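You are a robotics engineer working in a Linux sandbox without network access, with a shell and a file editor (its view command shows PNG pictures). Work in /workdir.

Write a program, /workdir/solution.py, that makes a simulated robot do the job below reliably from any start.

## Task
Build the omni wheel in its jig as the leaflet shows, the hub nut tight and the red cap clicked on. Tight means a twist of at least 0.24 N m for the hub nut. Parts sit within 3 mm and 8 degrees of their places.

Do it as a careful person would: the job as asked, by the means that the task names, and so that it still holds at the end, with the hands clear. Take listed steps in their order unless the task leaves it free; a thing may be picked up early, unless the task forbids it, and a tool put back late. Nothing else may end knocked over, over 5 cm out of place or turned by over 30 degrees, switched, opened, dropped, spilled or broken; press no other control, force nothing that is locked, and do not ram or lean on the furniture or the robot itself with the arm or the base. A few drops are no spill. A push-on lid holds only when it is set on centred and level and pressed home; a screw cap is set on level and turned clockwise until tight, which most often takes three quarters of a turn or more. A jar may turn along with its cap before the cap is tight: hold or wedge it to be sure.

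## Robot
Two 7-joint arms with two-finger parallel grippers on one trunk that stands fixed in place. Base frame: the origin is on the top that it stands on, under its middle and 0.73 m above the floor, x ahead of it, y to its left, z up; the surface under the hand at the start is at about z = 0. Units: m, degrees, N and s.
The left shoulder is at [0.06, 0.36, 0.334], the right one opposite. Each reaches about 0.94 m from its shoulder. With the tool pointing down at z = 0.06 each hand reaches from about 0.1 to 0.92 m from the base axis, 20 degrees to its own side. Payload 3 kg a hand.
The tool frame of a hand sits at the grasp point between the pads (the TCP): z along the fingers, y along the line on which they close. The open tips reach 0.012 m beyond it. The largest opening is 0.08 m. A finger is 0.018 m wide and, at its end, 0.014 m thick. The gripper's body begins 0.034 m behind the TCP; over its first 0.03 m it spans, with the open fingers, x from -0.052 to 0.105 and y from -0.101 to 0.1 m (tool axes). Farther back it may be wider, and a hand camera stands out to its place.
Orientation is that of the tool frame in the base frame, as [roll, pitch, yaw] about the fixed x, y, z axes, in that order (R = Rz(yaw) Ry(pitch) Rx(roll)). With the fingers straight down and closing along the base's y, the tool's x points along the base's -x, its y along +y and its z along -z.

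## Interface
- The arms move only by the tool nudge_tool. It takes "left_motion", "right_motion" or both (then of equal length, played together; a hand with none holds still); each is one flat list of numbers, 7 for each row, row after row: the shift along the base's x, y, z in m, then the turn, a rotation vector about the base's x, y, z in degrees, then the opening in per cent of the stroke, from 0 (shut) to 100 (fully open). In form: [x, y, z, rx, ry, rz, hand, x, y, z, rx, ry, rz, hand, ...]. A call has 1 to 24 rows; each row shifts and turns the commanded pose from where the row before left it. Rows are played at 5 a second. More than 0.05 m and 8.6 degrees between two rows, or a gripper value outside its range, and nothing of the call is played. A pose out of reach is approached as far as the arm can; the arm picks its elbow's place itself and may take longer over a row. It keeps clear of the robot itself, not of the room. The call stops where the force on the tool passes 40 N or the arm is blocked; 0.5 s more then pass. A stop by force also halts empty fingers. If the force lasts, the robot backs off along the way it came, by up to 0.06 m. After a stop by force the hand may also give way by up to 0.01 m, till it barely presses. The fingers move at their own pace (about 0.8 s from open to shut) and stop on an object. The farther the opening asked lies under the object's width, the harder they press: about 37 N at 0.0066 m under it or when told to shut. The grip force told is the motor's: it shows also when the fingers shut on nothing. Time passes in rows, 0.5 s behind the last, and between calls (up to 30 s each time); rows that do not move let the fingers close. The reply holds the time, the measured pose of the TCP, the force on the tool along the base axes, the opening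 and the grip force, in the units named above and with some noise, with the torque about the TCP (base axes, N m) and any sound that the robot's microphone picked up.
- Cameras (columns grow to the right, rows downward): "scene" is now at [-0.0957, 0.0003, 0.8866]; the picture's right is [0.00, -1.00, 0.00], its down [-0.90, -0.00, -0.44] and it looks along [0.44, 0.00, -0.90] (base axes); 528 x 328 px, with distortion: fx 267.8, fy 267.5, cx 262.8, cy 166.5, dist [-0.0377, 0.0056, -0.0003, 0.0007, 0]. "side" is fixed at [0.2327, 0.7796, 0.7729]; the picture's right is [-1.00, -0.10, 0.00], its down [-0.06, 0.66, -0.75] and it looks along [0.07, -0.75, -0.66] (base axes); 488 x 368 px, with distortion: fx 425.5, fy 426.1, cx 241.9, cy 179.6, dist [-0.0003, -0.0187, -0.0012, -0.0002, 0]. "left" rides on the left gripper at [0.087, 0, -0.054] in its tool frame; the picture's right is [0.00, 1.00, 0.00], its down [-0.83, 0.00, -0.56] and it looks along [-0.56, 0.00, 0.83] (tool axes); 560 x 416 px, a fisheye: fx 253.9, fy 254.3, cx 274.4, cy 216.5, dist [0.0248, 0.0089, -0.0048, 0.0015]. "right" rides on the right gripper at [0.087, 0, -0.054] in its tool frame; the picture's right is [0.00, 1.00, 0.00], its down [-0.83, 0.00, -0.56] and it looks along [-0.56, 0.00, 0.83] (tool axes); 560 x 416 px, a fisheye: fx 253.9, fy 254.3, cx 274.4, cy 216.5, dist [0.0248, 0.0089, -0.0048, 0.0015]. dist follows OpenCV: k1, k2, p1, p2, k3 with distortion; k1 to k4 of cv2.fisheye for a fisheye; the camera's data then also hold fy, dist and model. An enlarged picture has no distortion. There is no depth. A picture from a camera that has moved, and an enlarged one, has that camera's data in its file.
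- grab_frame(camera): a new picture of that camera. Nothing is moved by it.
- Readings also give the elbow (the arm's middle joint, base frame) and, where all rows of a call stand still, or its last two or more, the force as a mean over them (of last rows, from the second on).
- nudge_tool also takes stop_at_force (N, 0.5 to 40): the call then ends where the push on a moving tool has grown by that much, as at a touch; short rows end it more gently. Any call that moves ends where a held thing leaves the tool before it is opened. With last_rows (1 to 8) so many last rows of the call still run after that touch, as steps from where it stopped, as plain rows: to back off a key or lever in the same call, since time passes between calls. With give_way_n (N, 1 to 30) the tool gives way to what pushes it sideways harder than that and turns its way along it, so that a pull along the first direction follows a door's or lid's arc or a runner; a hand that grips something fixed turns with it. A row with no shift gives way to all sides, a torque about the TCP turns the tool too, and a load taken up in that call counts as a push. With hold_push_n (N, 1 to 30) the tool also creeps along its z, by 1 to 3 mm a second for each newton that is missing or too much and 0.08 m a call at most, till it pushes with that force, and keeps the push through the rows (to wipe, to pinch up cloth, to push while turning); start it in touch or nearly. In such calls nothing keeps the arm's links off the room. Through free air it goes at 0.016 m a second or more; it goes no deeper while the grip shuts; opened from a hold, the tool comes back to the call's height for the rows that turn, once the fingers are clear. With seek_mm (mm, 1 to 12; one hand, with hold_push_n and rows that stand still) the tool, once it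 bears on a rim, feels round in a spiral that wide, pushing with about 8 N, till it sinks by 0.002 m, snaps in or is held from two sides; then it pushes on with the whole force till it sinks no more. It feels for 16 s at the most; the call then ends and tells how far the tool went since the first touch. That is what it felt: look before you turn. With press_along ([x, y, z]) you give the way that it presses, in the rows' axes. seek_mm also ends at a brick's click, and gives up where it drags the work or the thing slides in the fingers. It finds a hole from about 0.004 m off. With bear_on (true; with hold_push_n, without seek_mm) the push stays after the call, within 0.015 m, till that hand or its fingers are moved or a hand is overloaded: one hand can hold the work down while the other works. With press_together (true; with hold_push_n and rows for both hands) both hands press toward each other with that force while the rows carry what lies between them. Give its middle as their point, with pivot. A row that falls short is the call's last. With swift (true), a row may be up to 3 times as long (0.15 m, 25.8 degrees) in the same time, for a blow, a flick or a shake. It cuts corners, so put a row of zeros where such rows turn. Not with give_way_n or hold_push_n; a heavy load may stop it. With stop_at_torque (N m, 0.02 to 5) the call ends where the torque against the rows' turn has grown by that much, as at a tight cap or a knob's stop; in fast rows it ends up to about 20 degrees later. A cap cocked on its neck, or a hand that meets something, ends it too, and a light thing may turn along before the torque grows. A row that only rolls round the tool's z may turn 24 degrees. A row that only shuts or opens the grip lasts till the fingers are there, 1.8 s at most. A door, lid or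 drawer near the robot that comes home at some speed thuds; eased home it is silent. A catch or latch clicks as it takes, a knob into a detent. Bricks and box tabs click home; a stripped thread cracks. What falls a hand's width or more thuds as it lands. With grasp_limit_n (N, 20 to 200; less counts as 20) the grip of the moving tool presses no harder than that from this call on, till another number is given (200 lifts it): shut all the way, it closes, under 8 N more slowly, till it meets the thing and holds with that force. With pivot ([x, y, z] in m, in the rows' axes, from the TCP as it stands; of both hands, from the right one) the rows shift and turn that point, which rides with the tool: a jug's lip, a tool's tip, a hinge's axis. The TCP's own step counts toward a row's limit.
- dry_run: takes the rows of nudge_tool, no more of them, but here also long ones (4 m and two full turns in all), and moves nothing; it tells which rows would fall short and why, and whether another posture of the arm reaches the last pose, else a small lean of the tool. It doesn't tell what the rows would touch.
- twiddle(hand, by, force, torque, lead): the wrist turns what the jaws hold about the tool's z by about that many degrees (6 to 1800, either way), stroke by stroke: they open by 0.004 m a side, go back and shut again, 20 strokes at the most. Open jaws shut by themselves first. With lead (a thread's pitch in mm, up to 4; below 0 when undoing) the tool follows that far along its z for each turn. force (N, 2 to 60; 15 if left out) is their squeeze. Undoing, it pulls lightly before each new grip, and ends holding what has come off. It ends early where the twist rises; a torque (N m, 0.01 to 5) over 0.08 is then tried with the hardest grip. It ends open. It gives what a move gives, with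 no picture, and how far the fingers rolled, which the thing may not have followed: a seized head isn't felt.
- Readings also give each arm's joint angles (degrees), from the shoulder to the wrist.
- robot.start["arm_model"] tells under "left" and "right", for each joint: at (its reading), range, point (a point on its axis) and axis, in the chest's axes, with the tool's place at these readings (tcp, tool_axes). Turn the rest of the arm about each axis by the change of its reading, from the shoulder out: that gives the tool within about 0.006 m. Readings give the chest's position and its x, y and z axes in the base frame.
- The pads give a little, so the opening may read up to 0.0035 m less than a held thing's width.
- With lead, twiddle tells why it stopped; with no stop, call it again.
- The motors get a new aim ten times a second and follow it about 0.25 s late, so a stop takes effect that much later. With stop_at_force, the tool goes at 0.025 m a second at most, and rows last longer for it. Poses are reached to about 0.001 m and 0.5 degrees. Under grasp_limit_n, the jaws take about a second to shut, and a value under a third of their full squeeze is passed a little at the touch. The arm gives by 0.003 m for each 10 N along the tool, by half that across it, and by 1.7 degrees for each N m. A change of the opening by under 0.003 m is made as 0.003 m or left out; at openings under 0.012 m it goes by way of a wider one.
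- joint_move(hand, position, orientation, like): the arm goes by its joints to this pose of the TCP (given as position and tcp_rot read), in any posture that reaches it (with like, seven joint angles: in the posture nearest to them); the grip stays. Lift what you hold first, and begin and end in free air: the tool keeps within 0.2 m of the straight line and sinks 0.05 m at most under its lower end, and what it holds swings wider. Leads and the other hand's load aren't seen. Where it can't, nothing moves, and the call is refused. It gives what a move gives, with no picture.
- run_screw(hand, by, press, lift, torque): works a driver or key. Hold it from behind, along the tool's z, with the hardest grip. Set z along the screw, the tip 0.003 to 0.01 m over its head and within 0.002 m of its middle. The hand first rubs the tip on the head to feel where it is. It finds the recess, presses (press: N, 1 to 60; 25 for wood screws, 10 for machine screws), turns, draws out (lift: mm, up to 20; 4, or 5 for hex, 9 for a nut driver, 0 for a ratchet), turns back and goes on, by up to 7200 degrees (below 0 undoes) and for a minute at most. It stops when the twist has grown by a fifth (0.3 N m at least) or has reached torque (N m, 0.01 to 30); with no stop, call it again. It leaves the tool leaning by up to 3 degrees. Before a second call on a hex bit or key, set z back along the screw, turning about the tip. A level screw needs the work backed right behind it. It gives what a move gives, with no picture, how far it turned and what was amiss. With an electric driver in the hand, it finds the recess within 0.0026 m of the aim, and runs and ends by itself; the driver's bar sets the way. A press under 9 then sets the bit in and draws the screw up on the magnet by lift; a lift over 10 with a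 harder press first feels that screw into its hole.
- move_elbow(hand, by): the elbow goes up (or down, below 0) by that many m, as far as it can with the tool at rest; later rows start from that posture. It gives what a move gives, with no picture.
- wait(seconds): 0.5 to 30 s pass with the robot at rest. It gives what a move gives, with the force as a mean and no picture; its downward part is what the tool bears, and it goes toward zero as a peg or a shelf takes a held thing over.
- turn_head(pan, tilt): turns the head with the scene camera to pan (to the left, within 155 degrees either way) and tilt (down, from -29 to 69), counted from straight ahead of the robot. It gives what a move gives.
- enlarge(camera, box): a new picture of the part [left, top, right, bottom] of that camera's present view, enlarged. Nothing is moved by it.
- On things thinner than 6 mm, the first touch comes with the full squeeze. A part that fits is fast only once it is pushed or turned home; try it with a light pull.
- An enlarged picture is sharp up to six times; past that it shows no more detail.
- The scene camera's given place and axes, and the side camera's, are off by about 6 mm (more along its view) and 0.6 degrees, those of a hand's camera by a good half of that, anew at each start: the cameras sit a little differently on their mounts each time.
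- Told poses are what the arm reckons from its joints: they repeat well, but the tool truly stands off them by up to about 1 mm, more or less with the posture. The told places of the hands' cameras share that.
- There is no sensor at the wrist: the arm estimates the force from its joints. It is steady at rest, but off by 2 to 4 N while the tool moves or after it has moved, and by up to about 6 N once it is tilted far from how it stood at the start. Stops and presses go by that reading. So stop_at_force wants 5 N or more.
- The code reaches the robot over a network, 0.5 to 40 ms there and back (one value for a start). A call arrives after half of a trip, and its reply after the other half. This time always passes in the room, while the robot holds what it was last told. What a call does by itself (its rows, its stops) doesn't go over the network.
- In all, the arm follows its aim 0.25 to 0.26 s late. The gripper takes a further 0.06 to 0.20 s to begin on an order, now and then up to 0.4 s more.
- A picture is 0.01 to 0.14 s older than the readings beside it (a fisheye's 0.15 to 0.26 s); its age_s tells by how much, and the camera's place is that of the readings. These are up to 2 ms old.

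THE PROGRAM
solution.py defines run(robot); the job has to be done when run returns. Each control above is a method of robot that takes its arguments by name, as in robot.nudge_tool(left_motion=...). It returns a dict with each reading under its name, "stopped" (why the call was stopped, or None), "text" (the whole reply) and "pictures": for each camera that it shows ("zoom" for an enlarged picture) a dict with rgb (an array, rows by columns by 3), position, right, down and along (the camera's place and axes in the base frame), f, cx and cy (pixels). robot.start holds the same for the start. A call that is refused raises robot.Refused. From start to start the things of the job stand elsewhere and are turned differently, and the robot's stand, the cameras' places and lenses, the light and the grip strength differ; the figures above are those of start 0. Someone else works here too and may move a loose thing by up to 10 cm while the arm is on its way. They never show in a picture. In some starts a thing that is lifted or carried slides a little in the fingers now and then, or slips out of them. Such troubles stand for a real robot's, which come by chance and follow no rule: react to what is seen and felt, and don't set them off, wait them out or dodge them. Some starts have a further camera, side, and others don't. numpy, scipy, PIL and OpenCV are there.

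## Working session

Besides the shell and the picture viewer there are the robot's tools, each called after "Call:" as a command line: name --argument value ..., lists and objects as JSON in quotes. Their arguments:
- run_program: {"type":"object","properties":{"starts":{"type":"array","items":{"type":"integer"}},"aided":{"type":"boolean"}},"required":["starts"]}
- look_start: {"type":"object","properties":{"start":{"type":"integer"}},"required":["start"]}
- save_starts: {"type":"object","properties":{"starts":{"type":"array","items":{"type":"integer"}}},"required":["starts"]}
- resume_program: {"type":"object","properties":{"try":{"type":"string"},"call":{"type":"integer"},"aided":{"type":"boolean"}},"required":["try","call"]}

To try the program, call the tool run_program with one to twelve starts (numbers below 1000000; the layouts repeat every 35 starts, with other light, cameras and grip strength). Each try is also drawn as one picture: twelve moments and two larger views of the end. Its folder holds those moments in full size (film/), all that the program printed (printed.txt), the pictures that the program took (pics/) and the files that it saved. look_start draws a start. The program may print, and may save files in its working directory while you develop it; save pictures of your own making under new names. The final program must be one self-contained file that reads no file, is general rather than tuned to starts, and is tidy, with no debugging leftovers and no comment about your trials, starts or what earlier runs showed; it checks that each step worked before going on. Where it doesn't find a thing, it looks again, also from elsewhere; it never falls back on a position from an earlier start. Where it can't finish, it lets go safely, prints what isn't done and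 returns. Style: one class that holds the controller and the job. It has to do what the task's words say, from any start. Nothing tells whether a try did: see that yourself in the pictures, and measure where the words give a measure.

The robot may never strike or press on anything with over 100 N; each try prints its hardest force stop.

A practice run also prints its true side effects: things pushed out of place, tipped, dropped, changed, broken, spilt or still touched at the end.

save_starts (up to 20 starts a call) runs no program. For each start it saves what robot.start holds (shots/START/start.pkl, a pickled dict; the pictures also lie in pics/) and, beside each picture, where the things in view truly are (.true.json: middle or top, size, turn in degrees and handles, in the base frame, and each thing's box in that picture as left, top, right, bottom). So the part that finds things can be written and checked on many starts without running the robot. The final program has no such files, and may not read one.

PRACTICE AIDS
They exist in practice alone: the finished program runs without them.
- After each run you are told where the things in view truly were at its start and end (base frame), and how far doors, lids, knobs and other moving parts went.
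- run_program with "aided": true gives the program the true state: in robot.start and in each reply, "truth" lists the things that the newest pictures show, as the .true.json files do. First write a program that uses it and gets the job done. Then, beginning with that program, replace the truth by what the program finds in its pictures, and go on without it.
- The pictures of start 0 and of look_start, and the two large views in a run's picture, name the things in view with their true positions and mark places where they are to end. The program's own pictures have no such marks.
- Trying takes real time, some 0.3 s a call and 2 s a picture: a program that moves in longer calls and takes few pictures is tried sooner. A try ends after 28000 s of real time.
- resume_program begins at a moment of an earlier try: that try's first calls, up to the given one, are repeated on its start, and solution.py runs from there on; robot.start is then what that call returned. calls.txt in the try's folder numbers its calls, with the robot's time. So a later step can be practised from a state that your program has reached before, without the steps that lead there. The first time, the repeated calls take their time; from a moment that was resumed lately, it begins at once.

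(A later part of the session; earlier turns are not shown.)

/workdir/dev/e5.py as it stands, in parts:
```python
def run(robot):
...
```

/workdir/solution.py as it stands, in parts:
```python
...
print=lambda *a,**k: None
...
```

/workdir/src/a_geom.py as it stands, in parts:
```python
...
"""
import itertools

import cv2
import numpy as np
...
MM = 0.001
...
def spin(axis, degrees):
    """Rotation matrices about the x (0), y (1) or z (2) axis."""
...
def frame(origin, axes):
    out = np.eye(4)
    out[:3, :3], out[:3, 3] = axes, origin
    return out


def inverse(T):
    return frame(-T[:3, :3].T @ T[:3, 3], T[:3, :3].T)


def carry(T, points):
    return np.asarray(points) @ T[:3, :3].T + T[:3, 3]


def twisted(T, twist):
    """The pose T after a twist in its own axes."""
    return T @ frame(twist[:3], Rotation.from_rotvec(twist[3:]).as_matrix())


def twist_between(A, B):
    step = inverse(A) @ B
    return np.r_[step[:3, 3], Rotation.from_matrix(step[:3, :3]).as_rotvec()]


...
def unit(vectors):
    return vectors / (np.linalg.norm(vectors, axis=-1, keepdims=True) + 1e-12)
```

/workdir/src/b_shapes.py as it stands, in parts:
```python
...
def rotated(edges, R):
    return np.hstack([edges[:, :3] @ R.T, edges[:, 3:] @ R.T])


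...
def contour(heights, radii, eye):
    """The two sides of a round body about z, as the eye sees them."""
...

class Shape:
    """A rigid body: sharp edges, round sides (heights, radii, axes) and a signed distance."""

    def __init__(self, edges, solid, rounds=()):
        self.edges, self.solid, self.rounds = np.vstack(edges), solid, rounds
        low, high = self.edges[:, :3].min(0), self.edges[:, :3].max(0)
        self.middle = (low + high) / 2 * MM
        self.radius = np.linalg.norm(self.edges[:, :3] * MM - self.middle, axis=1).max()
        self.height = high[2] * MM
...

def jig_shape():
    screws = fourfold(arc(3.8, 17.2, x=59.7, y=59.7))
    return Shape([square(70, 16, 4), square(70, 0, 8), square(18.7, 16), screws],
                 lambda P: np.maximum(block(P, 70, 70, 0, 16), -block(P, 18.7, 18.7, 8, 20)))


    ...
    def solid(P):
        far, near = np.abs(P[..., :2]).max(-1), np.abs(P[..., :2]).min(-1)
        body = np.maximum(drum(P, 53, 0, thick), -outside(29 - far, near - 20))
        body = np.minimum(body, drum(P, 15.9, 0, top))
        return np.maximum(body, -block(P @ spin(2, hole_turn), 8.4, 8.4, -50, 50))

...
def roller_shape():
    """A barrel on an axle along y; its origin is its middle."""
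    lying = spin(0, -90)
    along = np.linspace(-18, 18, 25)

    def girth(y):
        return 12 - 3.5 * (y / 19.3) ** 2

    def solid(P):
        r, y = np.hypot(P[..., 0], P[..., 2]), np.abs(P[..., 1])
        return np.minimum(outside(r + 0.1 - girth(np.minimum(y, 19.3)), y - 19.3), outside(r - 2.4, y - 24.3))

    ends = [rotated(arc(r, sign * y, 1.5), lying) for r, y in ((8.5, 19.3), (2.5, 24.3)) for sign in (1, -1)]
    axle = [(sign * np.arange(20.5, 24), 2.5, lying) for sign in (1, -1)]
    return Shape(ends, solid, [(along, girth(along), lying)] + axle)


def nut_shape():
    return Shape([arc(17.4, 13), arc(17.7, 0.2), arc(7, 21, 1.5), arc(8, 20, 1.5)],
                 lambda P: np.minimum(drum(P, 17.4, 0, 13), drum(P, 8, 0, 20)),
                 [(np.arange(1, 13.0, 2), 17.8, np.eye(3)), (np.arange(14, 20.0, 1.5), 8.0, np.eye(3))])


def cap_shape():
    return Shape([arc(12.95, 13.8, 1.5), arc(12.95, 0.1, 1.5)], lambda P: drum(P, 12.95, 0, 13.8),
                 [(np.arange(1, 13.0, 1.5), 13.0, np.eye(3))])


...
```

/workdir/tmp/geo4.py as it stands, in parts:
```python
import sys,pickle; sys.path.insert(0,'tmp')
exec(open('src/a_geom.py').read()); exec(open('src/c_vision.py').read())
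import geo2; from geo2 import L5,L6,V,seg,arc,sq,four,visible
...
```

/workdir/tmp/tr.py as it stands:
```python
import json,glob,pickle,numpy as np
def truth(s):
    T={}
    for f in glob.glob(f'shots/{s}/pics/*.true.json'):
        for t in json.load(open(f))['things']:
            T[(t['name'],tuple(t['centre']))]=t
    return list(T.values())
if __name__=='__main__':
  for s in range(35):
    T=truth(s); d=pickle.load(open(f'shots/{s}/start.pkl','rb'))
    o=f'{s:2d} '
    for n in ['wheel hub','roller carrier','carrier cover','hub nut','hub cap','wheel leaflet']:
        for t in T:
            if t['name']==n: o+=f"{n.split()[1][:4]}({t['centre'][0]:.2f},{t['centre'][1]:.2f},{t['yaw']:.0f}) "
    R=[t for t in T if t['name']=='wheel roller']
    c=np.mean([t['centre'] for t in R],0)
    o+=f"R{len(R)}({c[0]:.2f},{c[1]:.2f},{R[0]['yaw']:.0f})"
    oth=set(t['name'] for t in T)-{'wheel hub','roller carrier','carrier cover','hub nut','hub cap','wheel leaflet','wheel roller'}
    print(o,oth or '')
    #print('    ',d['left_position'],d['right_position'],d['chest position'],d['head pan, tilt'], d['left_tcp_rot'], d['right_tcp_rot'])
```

Call:
run_program --starts '[39,43,44,46,49,51,57,60,66]'

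```text
start 39: the program ran to its end; ended at 6 s after 16 calls; force stops 0; side effects: none; picture: runs/010_start39/film.png
truly, at the start (base frame, m): wheel hub middle [0.131, -0.245, 0.046], turned 166.0 degrees; roller carrier middle [0.182, 0.109, 0.008], turned -166.0 degrees; wheel roller middle [0.278, -0.305, 0.02], turned -103.0 degrees; wheel roller middle [0.266, -0.355, 0.02], turned -103.0 degrees; wheel roller middle [0.254, -0.406, 0.02], turned -103.0 degrees; wheel roller middle [0.242, -0.456, 0.02], turned -103.0 degrees; carrier cover middle [0.341, 0.06, 0.01], turned -168.0 degrees; roller carrier middle [0.217, 0.251, 0.008], turned 24.0 degrees; wheel roller middle [0.352, -0.322, 0.02], turned -103.0 degrees; wheel roller middle [0.34, -0.373, 0.02], turned -103.0 degrees; wheel roller middle [0.328, -0.423, 0.02], turned -103.0 degrees; wheel roller middle [0.316, -0.474, 0.02], turned -103.0 degrees; carrier cover middle [0.376, 0.206, 0.01], turned 152.0 degrees; hub nut middle [0.16, -0.155, 0.011], turned -156.0 degrees; hub cap middle [0.415, -0.376, 0.007], turned -91.0 degrees; wheel leaflet middle [0.588, -0.151, 0.133], turned -86.0 degrees
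truly, at the end (base frame, m): wheel hub middle [0.131, -0.245, 0.046], turned 166.0 degrees; roller carrier middle [0.182, 0.109, 0.008], turned -166.0 degrees; wheel roller middle [0.278, -0.305, 0.02], turned -103.0 degrees; wheel roller middle [0.266, -0.355, 0.02], turned -103.0 degrees; wheel roller middle [0.254, -0.406, 0.02], turned -103.0 degrees; wheel roller middle [0.242, -0.456, 0.02], turned -103.0 degrees; carrier cover middle [0.341, 0.06, 0.01], turned -168.0 degrees; roller carrier middle [0.217, 0.251, 0.008], turned 24.0 degrees; wheel roller middle [0.352, -0.322, 0.02], turned -103.0 degrees; wheel roller middle [0.34, -0.373, 0.02], turned -103.0 degrees; wheel roller middle [0.328, -0.423, 0.02], turned -103.0 degrees; wheel roller middle [0.316, -0.474, 0.02], turned -103.0 degrees; carrier cover middle [0.376, 0.206, 0.01], turned 152.0 degrees; hub nut middle [0.16, -0.155, 0.011], turned -156.0 degrees; hub cap middle [0.415, -0.376, 0.007], turned -91.0 degrees; roller holder middle [0.297, -0.39, 0.011], turned -103.0 degrees

start 43: the program ran to its end; ended at 6 s after 16 calls; force stops 0; side effects: none; picture: runs/010_start43/film.png
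truly, at the start (base frame, m): wheel hub middle [0.138, -0.053, 0.046], turned 13.0 degrees; roller carrier middle [0.186, 0.097, 0.008], turned -174.0 degrees; wheel roller middle [0.275, -0.177, 0.02], turned -113.0 degrees; wheel roller middle [0.255, -0.225, 0.02], turned -113.0 degrees; wheel roller middle [0.235, -0.273, 0.02], turned -113.0 degrees; wheel roller middle [0.214, -0.32, 0.02], turned -113.0 degrees; carrier cover middle [0.374, 0.092, 0.01], turned 141.0 degrees; roller carrier middle [0.04, 0.17, 0.008], turned 24.0 degrees; wheel roller middle [0.345, -0.206, 0.02], turned -113.0 degrees; wheel roller middle [0.325, -0.254, 0.02], turned -113.0 degrees; wheel roller middle [0.304, -0.302, 0.02], turned -113.0 degrees; wheel roller middle [0.284, -0.35, 0.02], turned -113.0 degrees; carrier cover middle [0.27, 0.321, 0.01], turned -128.0 degrees; hub nut middle [0.433, -0.073, 0.011], turned -150.0 degrees; hub cap middle [0.274, -0.504, 0.007], turned -43.0 degrees; wheel leaflet middle [0.59, -0.039, 0.133], turned -90.0 degrees
truly, at the end (base frame, m): wheel hub middle [0.138, -0.053, 0.046], turned 13.0 degrees; roller carrier middle [0.186, 0.097, 0.008], turned -174.0 degrees; wheel roller middle [0.275, -0.177, 0.02], turned -113.0 degrees; wheel roller middle [0.255, -0.225, 0.02], turned -113.0 degrees; wheel roller middle [0.235, -0.273, 0.02], turned -113.0 degrees; wheel roller middle [0.214, -0.32, 0.02], turned -113.0 degrees; carrier cover middle [0.374, 0.092, 0.01], turned 141.0 degrees; roller carrier middle [0.04, 0.17, 0.008], turned 24.0 degrees; wheel roller middle [0.345, -0.206, 0.02], turned -113.0 degrees; wheel roller middle [0.325, -0.254, 0.02], turned -113.0 degrees; wheel roller middle [0.304, -0.302, 0.02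], turned -113.0 degrees; wheel roller middle [0.284, -0.35, 0.02], turned -113.0 degrees; carrier cover middle [0.27, 0.321, 0.01], turned -128.0 degrees; hub nut middle [0.433, -0.073, 0.011], turned -150.0 degrees; hub cap middle [0.274, -0.504, 0.007], turned -43.0 degrees; roller holder middle [0.279, -0.264, 0.011], turned -113.0 degrees

start 44: the program ran to its end; ended at 6 s after 16 calls; force stops 0; side effects: none; picture: runs/010_start44/film.png
truly, at the start (base frame, m): wheel hub middle [0.432, -0.216, 0.046], turned -108.0 degrees; roller carrier middle [0.139, 0.152, 0.008], turned 139.0 degrees; wheel roller middle [0.16, -0.043, 0.02], turned -100.0 degrees; wheel roller middle [0.151, -0.094, 0.02], turned -100.0 degrees; wheel roller middle [0.143, -0.145, 0.02], turned -100.0 degrees; wheel roller middle [0.134, -0.197, 0.02], turned -100.0 degrees; carrier cover middle [0.364, 0.259, 0.01], turned 146.0 degrees; roller carrier middle [0.221, 0.496, 0.008], turned 135.0 degrees; wheel roller middle [0.235, -0.055, 0.02], turned -100.0 degrees; wheel roller middle [0.226, -0.107, 0.02], turned -100.0 degrees; wheel roller middle [0.218, -0.158, 0.02], turned -100.0 degrees; wheel roller middle [0.209, -0.209, 0.02], turned -100.0 degrees; carrier cover middle [0.38, 0.41, 0.01], turned -162.0 degrees; hub nut middle [0.358, -0.219, 0.011], turned 29.0 degrees; hub cap middle [0.352, -0.041, 0.007], turned -112.0 degrees; wheel leaflet middle [0.607, 0.086, 0.133], turned -93.0 degrees
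truly, at the end (base frame, m): wheel hub middle [0.432, -0.216, 0.046], turned -108.0 degrees; roller carrier middle [0.139, 0.152, 0.008], turned 139.0 degrees; wheel roller middle [0.16, -0.043, 0.02], turned -100.0 degrees; wheel roller middle [0.151, -0.094, 0.02], turned -100.0 degrees; wheel roller middle [0.143, -0.145, 0.02], turned -100.0 degrees; wheel roller middle [0.134, -0.197, 0.02], turned -100.0 degrees; carrier cover middle [0.364, 0.259, 0.01], turned 146.0 degrees; roller carrier middle [0.221, 0.496, 0.008], turned 135.0 degrees; wheel roller middle [0.235, -0.055, 0.02], turned -100.0 degrees; wheel roller middle [0.226, -0.107, 0.02], turned -100.0 degrees; wheel roller middle [0.218, -0.158, 0.02], turned -100.0 degrees; wheel roller middle [0.209, -0.209, 0.02], turned -100.0 degrees; carrier cover middle [0.38, 0.41, 0.01], turned -162.0 degrees; hub nut middle [0.358, -0.219, 0.011], turned 29.0 degrees; hub cap middle [0.352, -0.041, 0.007], turned -112.0 degrees

start 46: the program ran to its end; ended at 6 s after 16 calls; force stops 0; side effects: none; picture: runs/010_start46/film.png
truly, at the start (base frame, m): wheel hub middle [0.206, -0.063, 0.046], turned -22.0 degrees; roller carrier middle [0.118, 0.114, 0.008], turned -99.0 degrees; wheel roller middle [0.319, 0.051, 0.02], turned -94.0 degrees; wheel roller middle [0.315, -0.001, 0.02], turned -94.0 degrees; wheel roller middle [0.312, -0.053, 0.02], turned -94.0 degrees; wheel roller middle [0.308, -0.104, 0.02], turned -94.0 degrees; carrier cover middle [0.252, 0.329, 0.01], turned -40.0 degrees; roller carrier middle [0.13, 0.482, 0.008], turned 94.0 degrees; wheel roller middle [0.395, 0.046, 0.02], turned -94.0 degrees; wheel roller middle [0.391, -0.006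, 0.02], turned -94.0 degrees; wheel roller middle [0.388, -0.058, 0.02], turned -94.0 degrees; wheel roller middle [0.384, -0.109, 0.02], turned -94.0 degrees; carrier cover middle [0.366, 0.589, 0.01], turned 104.0 degrees; hub nut middle [0.144, -0.2, 0.011], turned 7.0 degrees; hub cap middle [0.568, -0.009, 0.007], turned 76.0 degrees; wheel leaflet middle [0.559, 0.261, 0.133], turned -93.0 degrees
truly, at the end (base frame, m): wheel hub middle [0.206, -0.063, 0.046], turned -22.0 degrees; roller carrier middle [0.118, 0.114, 0.008], turned -99.0 degrees; wheel roller middle [0.319, 0.051, 0.02], turned -94.0 degrees; wheel roller middle [0.315, -0.001, 0.02], turned -94.0 degrees; wheel roller middle [0.312, -0.053, 0.02], turned -94.0 degrees; wheel roller middle [0.308, -0.104, 0.02], turned -94.0 degrees; carrier cover middle [0.252, 0.329, 0.01], turned -40.0 degrees; roller carrier middle [0.13, 0.482, 0.008], turned 94.0 degrees; wheel roller middle [0.395, 0.046, 0.02], turned -94.0 degrees; wheel roller middle [0.391, -0.006, 0.02], turned -94.0 degrees; wheel roller middle [0.388, -0.058, 0.02], turned -94.0 degrees; wheel roller middle [0.384, -0.109, 0.02], turned -94.0 degrees; carrier cover middle [0.366, 0.589, 0.01], turned 104.0 degrees; hub nut middle [0.144, -0.2, 0.011], turned 7.0 degrees; hub cap middle [0.568, -0.009, 0.007], turned 76.0 degrees; wheel leaflet middle [0.559, 0.261, 0.133], turned -93.0 degrees

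start 49: the program ran to its end; ended at 6 s after 16 calls; force stops 0; side effects: none; picture: runs/010_start49/film.png
truly, at the start (base frame, m): wheel hub middle [0.548, 0.097, 0.046], turned -133.0 degrees; roller carrier middle [0.26, -0.172, 0.008], turned 164.0 degrees; wheel roller middle [0.623, -0.148, 0.02], turned 0.0 degrees; wheel roller middle [0.675, -0.148, 0.02], turned 0.0 degrees; wheel roller middle [0.727, -0.148, 0.02], turned 0.0 degrees; wheel roller middle [0.779, -0.148, 0.02], turned 0.0 degrees; carrier cover middle [0.436, -0.164, 0.01], turned 109.0 degrees; roller carrier middle [0.067, -0.115, 0.008], turned 173.0 degrees; wheel roller middle [0.622, -0.072, 0.02], turned 0.0 degrees; wheel roller middle [0.674, -0.072, 0.02], turned 0.0 degrees; wheel roller middle [0.726, -0.072, 0.02], turned 0.0 degrees; wheel roller middle [0.778, -0.072, 0.02], turned 0.0 degrees; carrier cover middle [0.256, 0.078, 0.01], turned 93.0 degrees; hub nut middle [0.547, -0.193, 0.011], turned 172.0 degrees; hub cap middle [0.711, 0.024, 0.007], turned 177.0 degrees; wheel leaflet middle [0.541, 0.268, 0.133], turned -3.0 degrees
truly, at the end (base frame, m): wheel hub middle [0.548, 0.097, 0.046], turned -133.0 degrees; roller carrier middle [0.26, -0.172, 0.008], turned 164.0 degrees; wheel roller middle [0.623, -0.148, 0.02], turned 0.0 degrees; wheel roller middle [0.675, -0.148, 0.02], turned 0.0 degrees; wheel roller middle [0.727, -0.148, 0.02], turned 0.0 degrees; wheel roller middle [0.779, -0.148, 0.02], turned 0.0 degrees; carrier cover middle [0.436, -0.164, 0.01], turned 109.0 degrees; roller carrier middle [0.067, -0.115, 0.008], turned 173.0 degrees; wheel roller middle [0.622, -0.072, 0.02], turned 0.0 degrees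; wheel roller middle [0.674, -0.072, 0.02], turned 0.0 degrees; wheel roller middle [0.726, -0.072, 0.02], turned 0.0 degrees; wheel roller middle [0.778, -0.072, 0.02], turned 0.0 degrees; carrier cover middle [0.256, 0.078, 0.01], turned 93.0 degrees; hub nut middle [0.547, -0.193, 0.011], turned 172.0 degrees; hub cap middle [0.711, 0.024, 0.007], turned 177.0 degrees; second left window handle middle [0.141, 0.579, 0.447], turned to 0.0 degrees (shut 0.0, open 90.0)
truly, parts that move: second left window handle turns from 0 (shut) to 90 (open) degrees: 0 at the start, 0 to 0 on the way, 0 at the end

start 51: the program ran to its end; ended at 6 s after 16 calls; force stops 0; side effects: none; picture: runs/010_start51/film.png
truly, at the start (base frame, m): wheel hub middle [0.456, -0.263, 0.046], turned 80.0 degrees; roller carrier middle [0.138, -0.061, 0.008], turned 33.0 degrees; wheel roller middle [0.257, -0.247, 0.02], turned -90.0 degrees; wheel roller middle [0.257, -0.299, 0.02], turned -90.0 degrees; wheel roller middle [0.257, -0.351, 0.02], turned -90.0 degrees; wheel roller middle [0.257, -0.403, 0.02], turned -90.0 degrees; carrier cover middle [0.412, 0.096, 0.01], turned 28.0 degrees; roller carrier middle [0.214, 0.118, 0.008], turned -129.0 degrees; wheel roller middle [0.333, -0.247, 0.02], turned -90.0 degrees; wheel roller middle [0.333, -0.299, 0.02], turned -90.0 degrees; wheel roller middle [0.333, -0.351, 0.02], turned -90.0 degrees; wheel roller middle [0.333, -0.403, 0.02], turned -90.0 degrees; carrier cover middle [0.611, 0.16, 0.01], turned -130.0 degrees; hub nut middle [0.181, -0.207, 0.011], turned -44.0 degrees; hub cap middle [0.441, -0.195, 0.007], turned 96.0 degrees; wheel leaflet middle [0.622, -0.17, 0.133],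 turned -91.0 degrees
truly, at the end (base frame, m): wheel hub middle [0.456, -0.263, 0.046], turned 80.0 degrees; roller carrier middle [0.138, -0.061, 0.008], turned 33.0 degrees; wheel roller middle [0.257, -0.247, 0.02], turned -90.0 degrees; wheel roller middle [0.257, -0.299, 0.02], turned -90.0 degrees; wheel roller middle [0.257, -0.351, 0.02], turned -90.0 degrees; wheel roller middle [0.257, -0.403, 0.02], turned -90.0 degrees; carrier cover middle [0.412, 0.096, 0.01], turned 28.0 degrees; roller carrier middle [0.214, 0.118, 0.008], turned -129.0 degrees; wheel roller middle [0.333, -0.247, 0.02], turned -90.0 degrees; wheel roller middle [0.333, -0.299, 0.02], turned -90.0 degrees; wheel roller middle [0.333, -0.351, 0.02], turned -90.0 degrees; wheel roller middle [0.333, -0.403, 0.02], turned -90.0 degrees; carrier cover middle [0.611, 0.16, 0.01], turned -130.0 degrees; hub nut middle [0.181, -0.207, 0.011], turned -44.0 degrees; hub cap middle [0.441, -0.195, 0.007], turned 96.0 degrees; roller holder middle [0.295, -0.325, 0.011], turned -90.0 degrees

start 57: the program ran to its end; ended at 6 s after 16 calls; force stops 0; side effects: none; picture: runs/010_start57/film.png
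truly, at the start (base frame, m): wheel hub middle [0.518, -0.457, 0.046], turned 128.0 degrees; roller carrier middle [0.11, -0.162, 0.008], turned -73.0 degrees; wheel roller middle [0.3, -0.28, 0.02], turned -80.0 degrees; wheel roller middle [0.308, -0.331, 0.02], turned -80.0 degrees; wheel roller middle [0.317, -0.383, 0.02], turned -80.0 degrees; wheel roller middle [0.325, -0.434, 0.02], turned -80.0 degrees; carrier cover middle [0.302, 0.063, 0.01], turned -86.0 degrees; roller carrier middle [0.126, 0.172, 0.008], turned 114.0 degrees; wheel roller middle [0.374, -0.268, 0.02], turned -80.0 degrees; wheel roller middle [0.383, -0.319, 0.02], turned -80.0 degrees; wheel roller middle [0.392, -0.37, 0.02], turned -80.0 degrees; wheel roller middle [0.4, -0.421, 0.02], turned -80.0 degrees; carrier cover middle [0.444, 0.19, 0.01], turned -67.0 degrees; hub nut middle [0.11, -0.485, 0.011], turned -72.0 degrees; hub cap middle [0.228, -0.407, 0.007], turned -141.0 degrees; wheel leaflet middle [0.612, -0.161, 0.133], turned -85.0 degrees
truly, at the end (base frame, m): wheel hub middle [0.518, -0.457, 0.046], turned 128.0 degrees; roller carrier middle [0.11, -0.162, 0.008], turned -73.0 degrees; wheel roller middle [0.3, -0.28, 0.02], turned -80.0 degrees; wheel roller middle [0.308, -0.331, 0.02], turned -80.0 degrees; wheel roller middle [0.317, -0.383, 0.02], turned -80.0 degrees; wheel roller middle [0.325, -0.434, 0.02], turned -80.0 degrees; carrier cover middle [0.302, 0.063, 0.01], turned -86.0 degrees; roller carrier middle [0.126, 0.172, 0.008], turned 114.0 degrees; wheel roller middle [0.374, -0.268, 0.02], turned -80.0 degrees; wheel roller middle [0.383, -0.319, 0.02], turned -80.0 degrees; wheel roller middle [0.392, -0.37, 0.02], turned -80.0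 degrees; wheel roller middle [0.4, -0.421, 0.02], turned -80.0 degrees; carrier cover middle [0.444, 0.19, 0.01], turned -67.0 degrees; hub nut middle [0.11, -0.485, 0.011], turned -72.0 degrees; hub cap middle [0.228, -0.407, 0.007], turned -141.0 degrees; roller holder middle [0.35, -0.351, 0.011], turned -80.0 degrees

start 60: the program ran to its end; ended at 7 s after 16 calls; force stops 0; side effects: none; picture: runs/010_start60/film.png
truly, at the start (base frame, m): wheel hub middle [0.068, -0.197, 0.046], turned -78.0 degrees; roller carrier middle [0.089, 0.151, 0.008], turned -10.0 degrees; wheel roller middle [0.249, -0.095, 0.02], turned -93.0 degrees; wheel roller middle [0.246, -0.146, 0.02], turned -93.0 degrees; wheel roller middle [0.244, -0.198, 0.02], turned -93.0 degrees; wheel roller middle [0.241, -0.25, 0.02], turned -93.0 degrees; carrier cover middle [0.325, 0.196, 0.01], turned 76.0 degrees; roller carrier middle [0.217, 0.348, 0.008], turned -18.0 degrees; wheel roller middle [0.325, -0.099, 0.02], turned -93.0 degrees; wheel roller middle [0.322, -0.151, 0.02], turned -93.0 degrees; wheel roller middle [0.319, -0.203, 0.02], turned -93.0 degrees; wheel roller middle [0.316, -0.255, 0.02], turned -93.0 degrees; carrier cover middle [0.378, 0.375, 0.01], turned -105.0 degrees; hub nut middle [0.41, 0.055, 0.011], turned 107.0 degrees; hub cap middle [0.251, -0.343, 0.007], turned -31.0 degrees; wheel leaflet middle [0.57, 0.023, 0.133], turned -88.0 degrees
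truly, at the end (base frame, m): wheel hub middle [0.068, -0.197, 0.046], turned -78.0 degrees; roller carrier middle [0.089, 0.151, 0.008], turned -10.0 degrees; wheel roller middle [0.249, -0.095, 0.02], turned -93.0 degrees; wheel roller middle [0.246, -0.146, 0.02], turned -93.0 degrees; wheel roller middle [0.244, -0.198, 0.02], turned -93.0 degrees; wheel roller middle [0.241, -0.25, 0.02], turned -93.0 degrees; carrier cover middle [0.325, 0.196, 0.01], turned 76.0 degrees; roller carrier middle [0.217, 0.348, 0.008], turned -18.0 degrees; wheel roller middle [0.325, -0.099, 0.02], turned -93.0 degrees; wheel roller middle [0.322, -0.151, 0.02], turned -93.0 degrees; wheel roller middle [0.319, -0.203, 0.02], turned -93.0 degrees; wheel roller middle [0.316, -0.255, 0.02], turned -93.0 degrees; carrier cover middle [0.378, 0.375, 0.01], turned -105.0 degrees; hub nut middle [0.41, 0.055, 0.011], turned 107.0 degrees; hub cap middle [0.251, -0.343, 0.007], turned -31.0 degrees

start 66: the program ran to its end; ended at 6 s after 16 calls; force stops 0; side effects: none; picture: runs/010_start66/film.png
truly, at the start (base frame, m): wheel hub middle [0.466, 0.114, 0.046], turned -100.0 degrees; roller carrier middle [0.259, -0.237, 0.008], turned 68.0 degrees; wheel roller middle [0.583, -0.09, 0.02], turned -9.0 degrees; wheel roller middle [0.635, -0.098, 0.02], turned -9.0 degrees; wheel roller middle [0.686, -0.106, 0.02], turned -9.0 degrees; wheel roller middle [0.738, -0.114, 0.02], turned -9.0 degrees; carrier cover middle [0.469, -0.197, 0.01], turned -12.0 degrees; roller carrier middle [0.105, -0.187, 0.008], turned 90.0 degrees; wheel roller middle [0.595, -0.015, 0.02], turned -9.0 degrees; wheel roller middle [0.646, -0.023, 0.02], turned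 -9.0 degrees; wheel roller middle [0.698, -0.031, 0.02], turned -9.0 degrees; wheel roller middle [0.749, -0.039, 0.02], turned -9.0 degrees; carrier cover middle [0.128, -0.017, 0.01], turned 10.0 degrees; hub nut middle [0.703, 0.103, 0.011], turned 74.0 degrees; hub cap middle [0.531, 0.099, 0.007], turned -68.0 degrees; wheel leaflet middle [0.445, 0.269, 0.133], turned -4.0 degrees
truly, at the end (base frame, m): wheel hub middle [0.466, 0.114, 0.046], turned -100.0 degrees; roller carrier middle [0.259, -0.237, 0.008], turned 68.0 degrees; wheel roller middle [0.583, -0.09, 0.02], turned -9.0 degrees; wheel roller middle [0.635, -0.098, 0.02], turned -9.0 degrees; wheel roller middle [0.686, -0.106, 0.02], turned -9.0 degrees; wheel roller middle [0.738, -0.114, 0.02], turned -9.0 degrees; carrier cover middle [0.469, -0.197, 0.01], turned -12.0 degrees; roller carrier middle [0.105, -0.187, 0.008], turned 90.0 degrees; wheel roller middle [0.595, -0.015, 0.02], turned -9.0 degrees; wheel roller middle [0.646, -0.023, 0.02], turned -9.0 degrees; wheel roller middle [0.698, -0.031, 0.02], turned -9.0 degrees; wheel roller middle [0.749, -0.039, 0.02], turned -9.0 degrees; carrier cover middle [0.128, -0.017, 0.01], turned 10.0 degrees; hub nut middle [0.703, 0.103, 0.011], turned 74.0 degrees; hub cap middle [0.531, 0.099, 0.007], turned -68.0 degrees; second left window handle middle [0.141, 0.579, 0.447], turned to 0.0 degrees (shut 0.0, open 90.0)
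truly, parts that move: second left window handle turns from 0 (shut) to 90 (open) degrees: 0 at the start, 0 to 0 on the way, 0 at the end
```

```bash
cd /workdir && mkdir -p old && cp -r src old/src1 && python3 - <<'E'
import re
s=open('src/a_geom.py').read()
s=s.replace("import itertools\n","import itertools\nfrom types import SimpleNamespace as Record\n")
open('src/a_geom.py','w').write(s)
s=open('src/b_shapes.py').read()
i=s.index('class Shape:'); j=s.index('def jig_shape')
new='''def make_shape(edges, solid, rounds=(), period=90):
    """A rigid body: its sharp edges, its signed distance, its round sides (heights, radii, axes)
    and the turn about z after which it looks the same (0 for a round one)."""
    edges = np.vstack(edges)
    low, high = edges[:, :3].min(0) * MM, edges[:, :3].max(0) * MM
    middle = (low + high) / 2
    return Record(edges=edges, rounds=rounds, period=period, middle=middle, height=high[2],
                  radius=np.linalg.norm(edges[:, :3] * MM - middle, axis=1).max(),
                  width=np.hypot(edges[:, 0], edges[:, 1]).max() * MM,
                  distance=lambda points: solid(points / MM) * MM)


def hidden_by(shape, points, eye):
    """Which of the points the body hides from the eye."""
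    ray, gone = unit(eye - points), np.full(len(points), 0.8 * MM)
    hidden, going = np.zeros(len(points), bool), np.arange(len(points))
    end = np.minimum(np.linalg.norm(eye - points, axis=1), ((shape.middle - points) * ray).sum(1) + shape.radius)
    while len(going):
        gap = shape.distance(points[going] + gone[going, None] * ray[going])
        hidden[going] = gap < -0.08 * MM
        gone[going] += np.maximum(gap, 0.03 * shape.radius)
        going = going[~hidden[going] & (gone[going] < end[going])]
    return hidden


def outline(shape, eye, most=None):
    """The points and directions of the body's edges that the eye sees."""
    edges = np.vstack([shape.edges] + [rotated(contour(heights, radii, eye / MM @ axes), axes)
                                       for heights, radii, axes in shape.rounds])
    edges = edges[::len(edges) // most + 1] if most else edges
    edges = edges[~hidden_by(shape, edges[:, :3] * MM, eye)]
    return edges[:, :3] * MM, edges[:, 3:]


'''
s=s[:i]+new+s[j:]
s=s.replace('return Shape(','return make_shape(')
s=s.replace("[(along, girth(along), lying)] + axle)","[(along, girth(along), lying)] + axle, period=180)")
s=s.replace("(np.arange(14, 20.0, 1.5), 8.0, np.eye(3))])","(np.arange(14, 20.0, 1.5), 8.0, np.eye(3))], period=0)")
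s=s.replace("[(np.arange(1, 13.0, 1.5), 13.0, np.eye(3))])","[(np.arange(1, 13.0, 1.5), 13.0, np.eye(3))], period=0)")
open('src/b_shapes.py','w').write(s)
E
cat > src/c_vision.py <<'E'
# ------------------------------------------------------------------ pictures

def told_camera(data):
    axes = Rotation.from_matrix(np.stack([data[k] for k in ("right", "down", "along")], 1))
    return frame(data["position"], axes.as_matrix())


def make_view(lens, camera):
    """A camera at a pose; the lens is the data that comes with its pictures."""
    return Record(lens=lens, camera=camera, size=np.array(lens["rgb"].shape[1::-1]))


def make_picture(lens, camera):
    picture = make_view(lens, camera)
    picture.smooth = cv2.GaussianBlur(lens["rgb"].astype(np.float32), (0, 0), 0.9)
    grain = np.linalg.norm(picture.smooth[::3, 2:] - picture.smooth[::3, :-2], axis=2)
    picture.grain = max(float(np.median(grain[grain > 0])) / 2, 0.3) if grain.any() else 0.3
    return picture


def project(view, points):
    local = carry(inverse(view.camera), points)
    x, y, z = local[..., 0], local[..., 1], local[..., 2]
    model, k = view.lens.get("model"), view.lens.get("dist")
    if model == "fisheye":
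        r = np.hypot(x, y) + 1e-12
        t = np.arctan2(r, z)
        scale = t * (1 + t**2 * (k[0] + t**2 * (k[1] + t**2 * (k[2] + t**2 * k[3])))) / r
        x, y, seen = x * scale, y * scale, t < 1.08
    else:
        seen = z > 0.3 * np.hypot(x, y)
        x, y = x / np.where(seen, z, 1), y / np.where(seen, z, 1)
        if model == "radial":
            r2 = x * x + y * y
            scale = 1 + r2 * (k[0] + r2 * (k[1] + r2 * k[4]))
            x, y = (x * scale + 2 * k[2] * x * y + k[3] * (r2 + 2 * x * x),
                    y * scale + 2 * k[3] * x * y + k[2] * (r2 + 2 * y * y))
    f = view.lens["f"]
    pixels = np.stack([f * x + view.lens["cx"], view.lens.get("fy", f) * y + view.lens["cy"]], -1)
    return np.where(seen[..., None], pixels, -1e4)


def shows(view, pixels, border=3):
    return ((pixels > border) & (pixels < view.size - 1 - border)).all(-1)


def sample(picture, pixels):
    """The colours at a two-dimensional array of pixels."""
    return cv2.remap(picture.smooth, pixels.astype(np.float32), None, cv2.INTER_CUBIC,
                     borderMode=cv2.BORDER_REPLICATE)


def edges_in(picture, shape, place, others=()):
    """The shape's visible edges in the picture: their pixels and normals, how they move with a
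    twist of the shape, and the share of them that the other things leave to be seen."""
    eye = picture.camera[:3, 3]
    local, along = outline(shape, carry(inverse(place), eye))
    points = carry(place, local)
    pixels = project(picture, points)
    keep = shows(picture, pixels)
    for other, its_place in others:
        keep &= ~hidden_by(other, carry(inverse(its_place), points), carry(inverse(its_place), eye))
    local, along, points, pixels = local[keep], along[keep], points[keep], pixels[keep]
    flow = np.stack([project(picture, points + 1e-5 * axis) - pixels for axis in place[:3, :3].T], -1) / 1e-5
    tangent = unit(np.einsum("nij,nj->ni", flow, along))
    normal = np.stack([-tangent[:, 1], tangent[:, 0]], 1)
    shift = np.einsum("ni,nij->nj", normal, flow)
    return pixels, normal, np.hstack([shift, np.cross(local, shift)]), keep.sum() / max(len(keep), 1)


def colour_steps(picture, pixels, normal, reach):
    """The colour steps along each normal: offsets, and strengths from 0 (no step) to 1."""
    offsets = np.arange(-reach - 1.5, reach + 1.6, 0.5)
    tangent = np.stack([normal[:, 1], -normal[:, 0]], 1)
    across = pixels[:, None] + offsets[:, None] * normal[:, None]
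    profile = sum(sample(picture, across + k * tangent[:, None]) for k in (-3, -1.5, 0, 1.5, 3)) / 5
    slope = np.linalg.norm(profile[:, 2:] - profile[:, :-2], axis=-1)
    before, here, after = slope[:, :-2], slope[:, 1:-1], slope[:, 2:]
    peak = (here > before) & (here >= after) & shows(picture, across[:, 2:-2])
    fine = np.where(peak, 0.25 * (after - before) / np.maximum(2 * here - before - after, 1e-6), 0)
    return offsets[2:-2] + fine, peak * here**2 / (here**2 + (3 * picture.grain) ** 2)


def search(picture, shape, place, span, others=()):
    """The best pose on a grid of twists within the span."""
    pixels, normal, jacobian, _ = edges_in(picture, shape, place, others)
    free = np.flatnonzero(span)
    if len(pixels) < 10 or not len(free):
        return place
    sway = np.sqrt((jacobian[:, free] ** 2).mean(0)) * span[free]
    pitch = max(1.0, (np.prod(2 * np.maximum(sway, 1)) / 12000) ** (1 / len(free)))
    grid = np.stack(np.meshgrid(*[np.linspace(-s, s, 2 * int(np.ceil(w / pitch)) + 1)
                                  for s, w in zip(span[free], sway)]), -1).reshape(-1, len(free))
    moves = (grid @ jacobian[:, free].T).astype(np.float32)
    _, strength = colour_steps(picture, pixels, normal, np.ceil(np.abs(moves).max()) + 1)
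    width = 2 * max(0.8, 0.7 * pitch)
    table = strength.copy()
    for k in range(1, min(int(3 * width) + 1, table.shape[1])):
        fade = np.exp(-0.5 * (k / width) ** 2)
        table[:, k:] = np.maximum(table[:, k:], fade * strength[:, :-k])
        table[:, :-k] = np.maximum(table[:, :-k], fade * strength[:, k:])
    columns = np.rint(2 * moves).astype(int) + table.shape[1] // 2
    twist = np.zeros(6)
    twist[free] = grid[table[np.arange(len(pixels)), columns].sum(1).argmax()]
    return twisted(place, twist)


def fit(picture, shape, prior, span, sigma, others=()):
    """Searches the span round the prior pose, then refines by robust least squares; sigma tells
    how far the pose may leave the prior. The score is the share of the visible edges that the
    picture bears out."""
    place = search(picture, shape, prior, span, others)
    firmness = 1 / np.maximum(sigma, 1e-6) ** 2
    for widths in ((2.5, 2.0, 1.5), (1.3, 1.0, 0.8, 0.8)):
        pixels, normal, jacobian, cover = edges_in(picture, shape, place, others)
        if len(pixels) < 10:
            return Record(pose=prior, information=np.zeros((6, 6)), score=0.0, cover=0.0)
        offsets, strength = colour_steps(picture, pixels, normal, 3 * np.ceil(widths[0]))
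        twist, rows = np.zeros(6), np.arange(len(pixels))
        for width in widths:
            weight = strength * np.exp(-0.5 * ((offsets - (jacobian @ twist)[:, None]) / width) ** 2)
            best = weight.argmax(1)
            weighted = jacobian.T * weight[rows, best] / 4
            information = weighted @ jacobian
            twist = np.linalg.solve(information + np.diag(firmness),
                                    weighted @ offsets[rows, best] + firmness * twist_between(place, prior))
        place = twisted(place, twist)
    return Record(pose=place, information=information, score=weight[rows, best].mean(), cover=cover)


def plan_view(pictures, low, high, pitch):
    """One picture, as if taken straight down from the same place, of the table between two corners."""
    eye = pictures[0].camera[:3, 3]
    x, y = np.meshgrid(np.arange(low[0], high[0], pitch), np.arange(high[1], low[1], -pitch))
    ground = np.stack([x, y, 0 * x], -1)
    total, weights = np.zeros(ground.shape, np.float32), np.zeros(x.shape, np.float32)
    for picture in pictures:
        pixels = project(picture, ground).astype(np.float32)
        weight = np.clip(np.minimum(pixels, picture.size - 1 - pixels).min(-1), 0, 20).astype(np.float32)
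        total += weight[..., None] * cv2.remap(picture.lens["rgb"], pixels, None, cv2.INTER_LINEAR)
        weights += weight
    lens = {"rgb": total / np.maximum(weights, 1e-6)[..., None], "f": eye[2] / pitch,
            "cx": (eye[0] - low[0]) / pitch, "cy": (high[1] - eye[1]) / pitch}
    picture = make_picture(lens, frame(eye, spin(0, 180)))
    picture.grain = float(np.median([p.grain for p in pictures]))
    picture.valid = cv2.erode((weights > 0).astype(np.uint8), np.ones((9, 9), np.uint8))
    return picture
E
cat > tmp/ds.py <<'E'
import glob,json,cv2,numpy as np,sys,pickle
sys.path.insert(0,'/workdir/tmp')
from tr import truth
def load(f):
    d=json.load(open(f[:-4]+'.json')); d['rgb']=cv2.imread(f)[:,:,::-1].copy(); return d
def tiles(run): return [load(f) for f in sorted(glob.glob(run+'/pics/*_zoom.png'))][:9]
RUNS=sorted(glob.glob('/workdir/runs/009_*')+glob.glob('/workdir/runs/010_*'),key=lambda r:int(r.split('start')[-1]))
def layout(run): return int(run.split('start')[-1])%35
E
cat runs/009_start0/pics/007_zoom.json; cat > tmp/h1.py <<'E'
exec(open('tmp/ds.py').read())
for f in 'a_geom b_shapes c_vision'.split(): exec(open(f'src/{f}.py').read())
import time
ims=[]
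for r in RUNS:
    t=time.time(); P=[make_picture(d,told_camera(d)) for d in tiles(r)]
    V=plan_view(P,(-.1,-.75),(1.1,.8),.00125); print(r,time.time()-t,V.grain)
    ims.append(np.rot90(cv2.resize(V.lens['rgb'][:,:,::-1],None,fx=.4,fy=.4,interpolation=cv2.INTER_AREA)))
cv2.imwrite('tmp/a.png',np.vstack([np.hstack(ims[i:i+4]) for i in (0,4,8)]))
E
python3 tmp/h1.py
```

```text
{"position": [-0.0957, 0.0, 0.8866], "right": [0.001, -1.0, 0.0], "down": [-0.8996, -0.0009, -0.4367], "along": [0.4367, 0.0004, -0.8996], "f": 911.8, "cx": 797.5, "cy": 391.4, "age_s": 0.109}/workdir/runs/009_start0 1.1682026386260986 0.970051646232605
/workdir/runs/009_start2 1.0669903755187988 0.8170300126075745
/workdir/runs/009_start12 0.9751062393188477 0.6317707300186157
/workdir/runs/010_start39 1.0466105937957764 0.4956102669239044
/workdir/runs/010_start43 0.9821412563323975 0.8531898260116577
/workdir/runs/010_start44 1.0740289688110352 0.5430935025215149
/workdir/runs/010_start46 1.00136137008667 0.5430652499198914
/workdir/runs/010_start49 1.0341572761535645 1.0909709930419922
/workdir/runs/010_start51 1.0479512214660645 0.39154052734375
/workdir/runs/010_start57 1.045076608657837 0.39093685150146484
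/workdir/runs/010_start60 1.1084368228912354 0.5335296392440796
/workdir/runs/010_start66 1.0745279788970947 0.6139745712280273
[ WARN:0@13.069] global loadsave.cpp:1063 imwrite_ Unsupported depth image for selected encoder is fallbacked to CV_8U.
```

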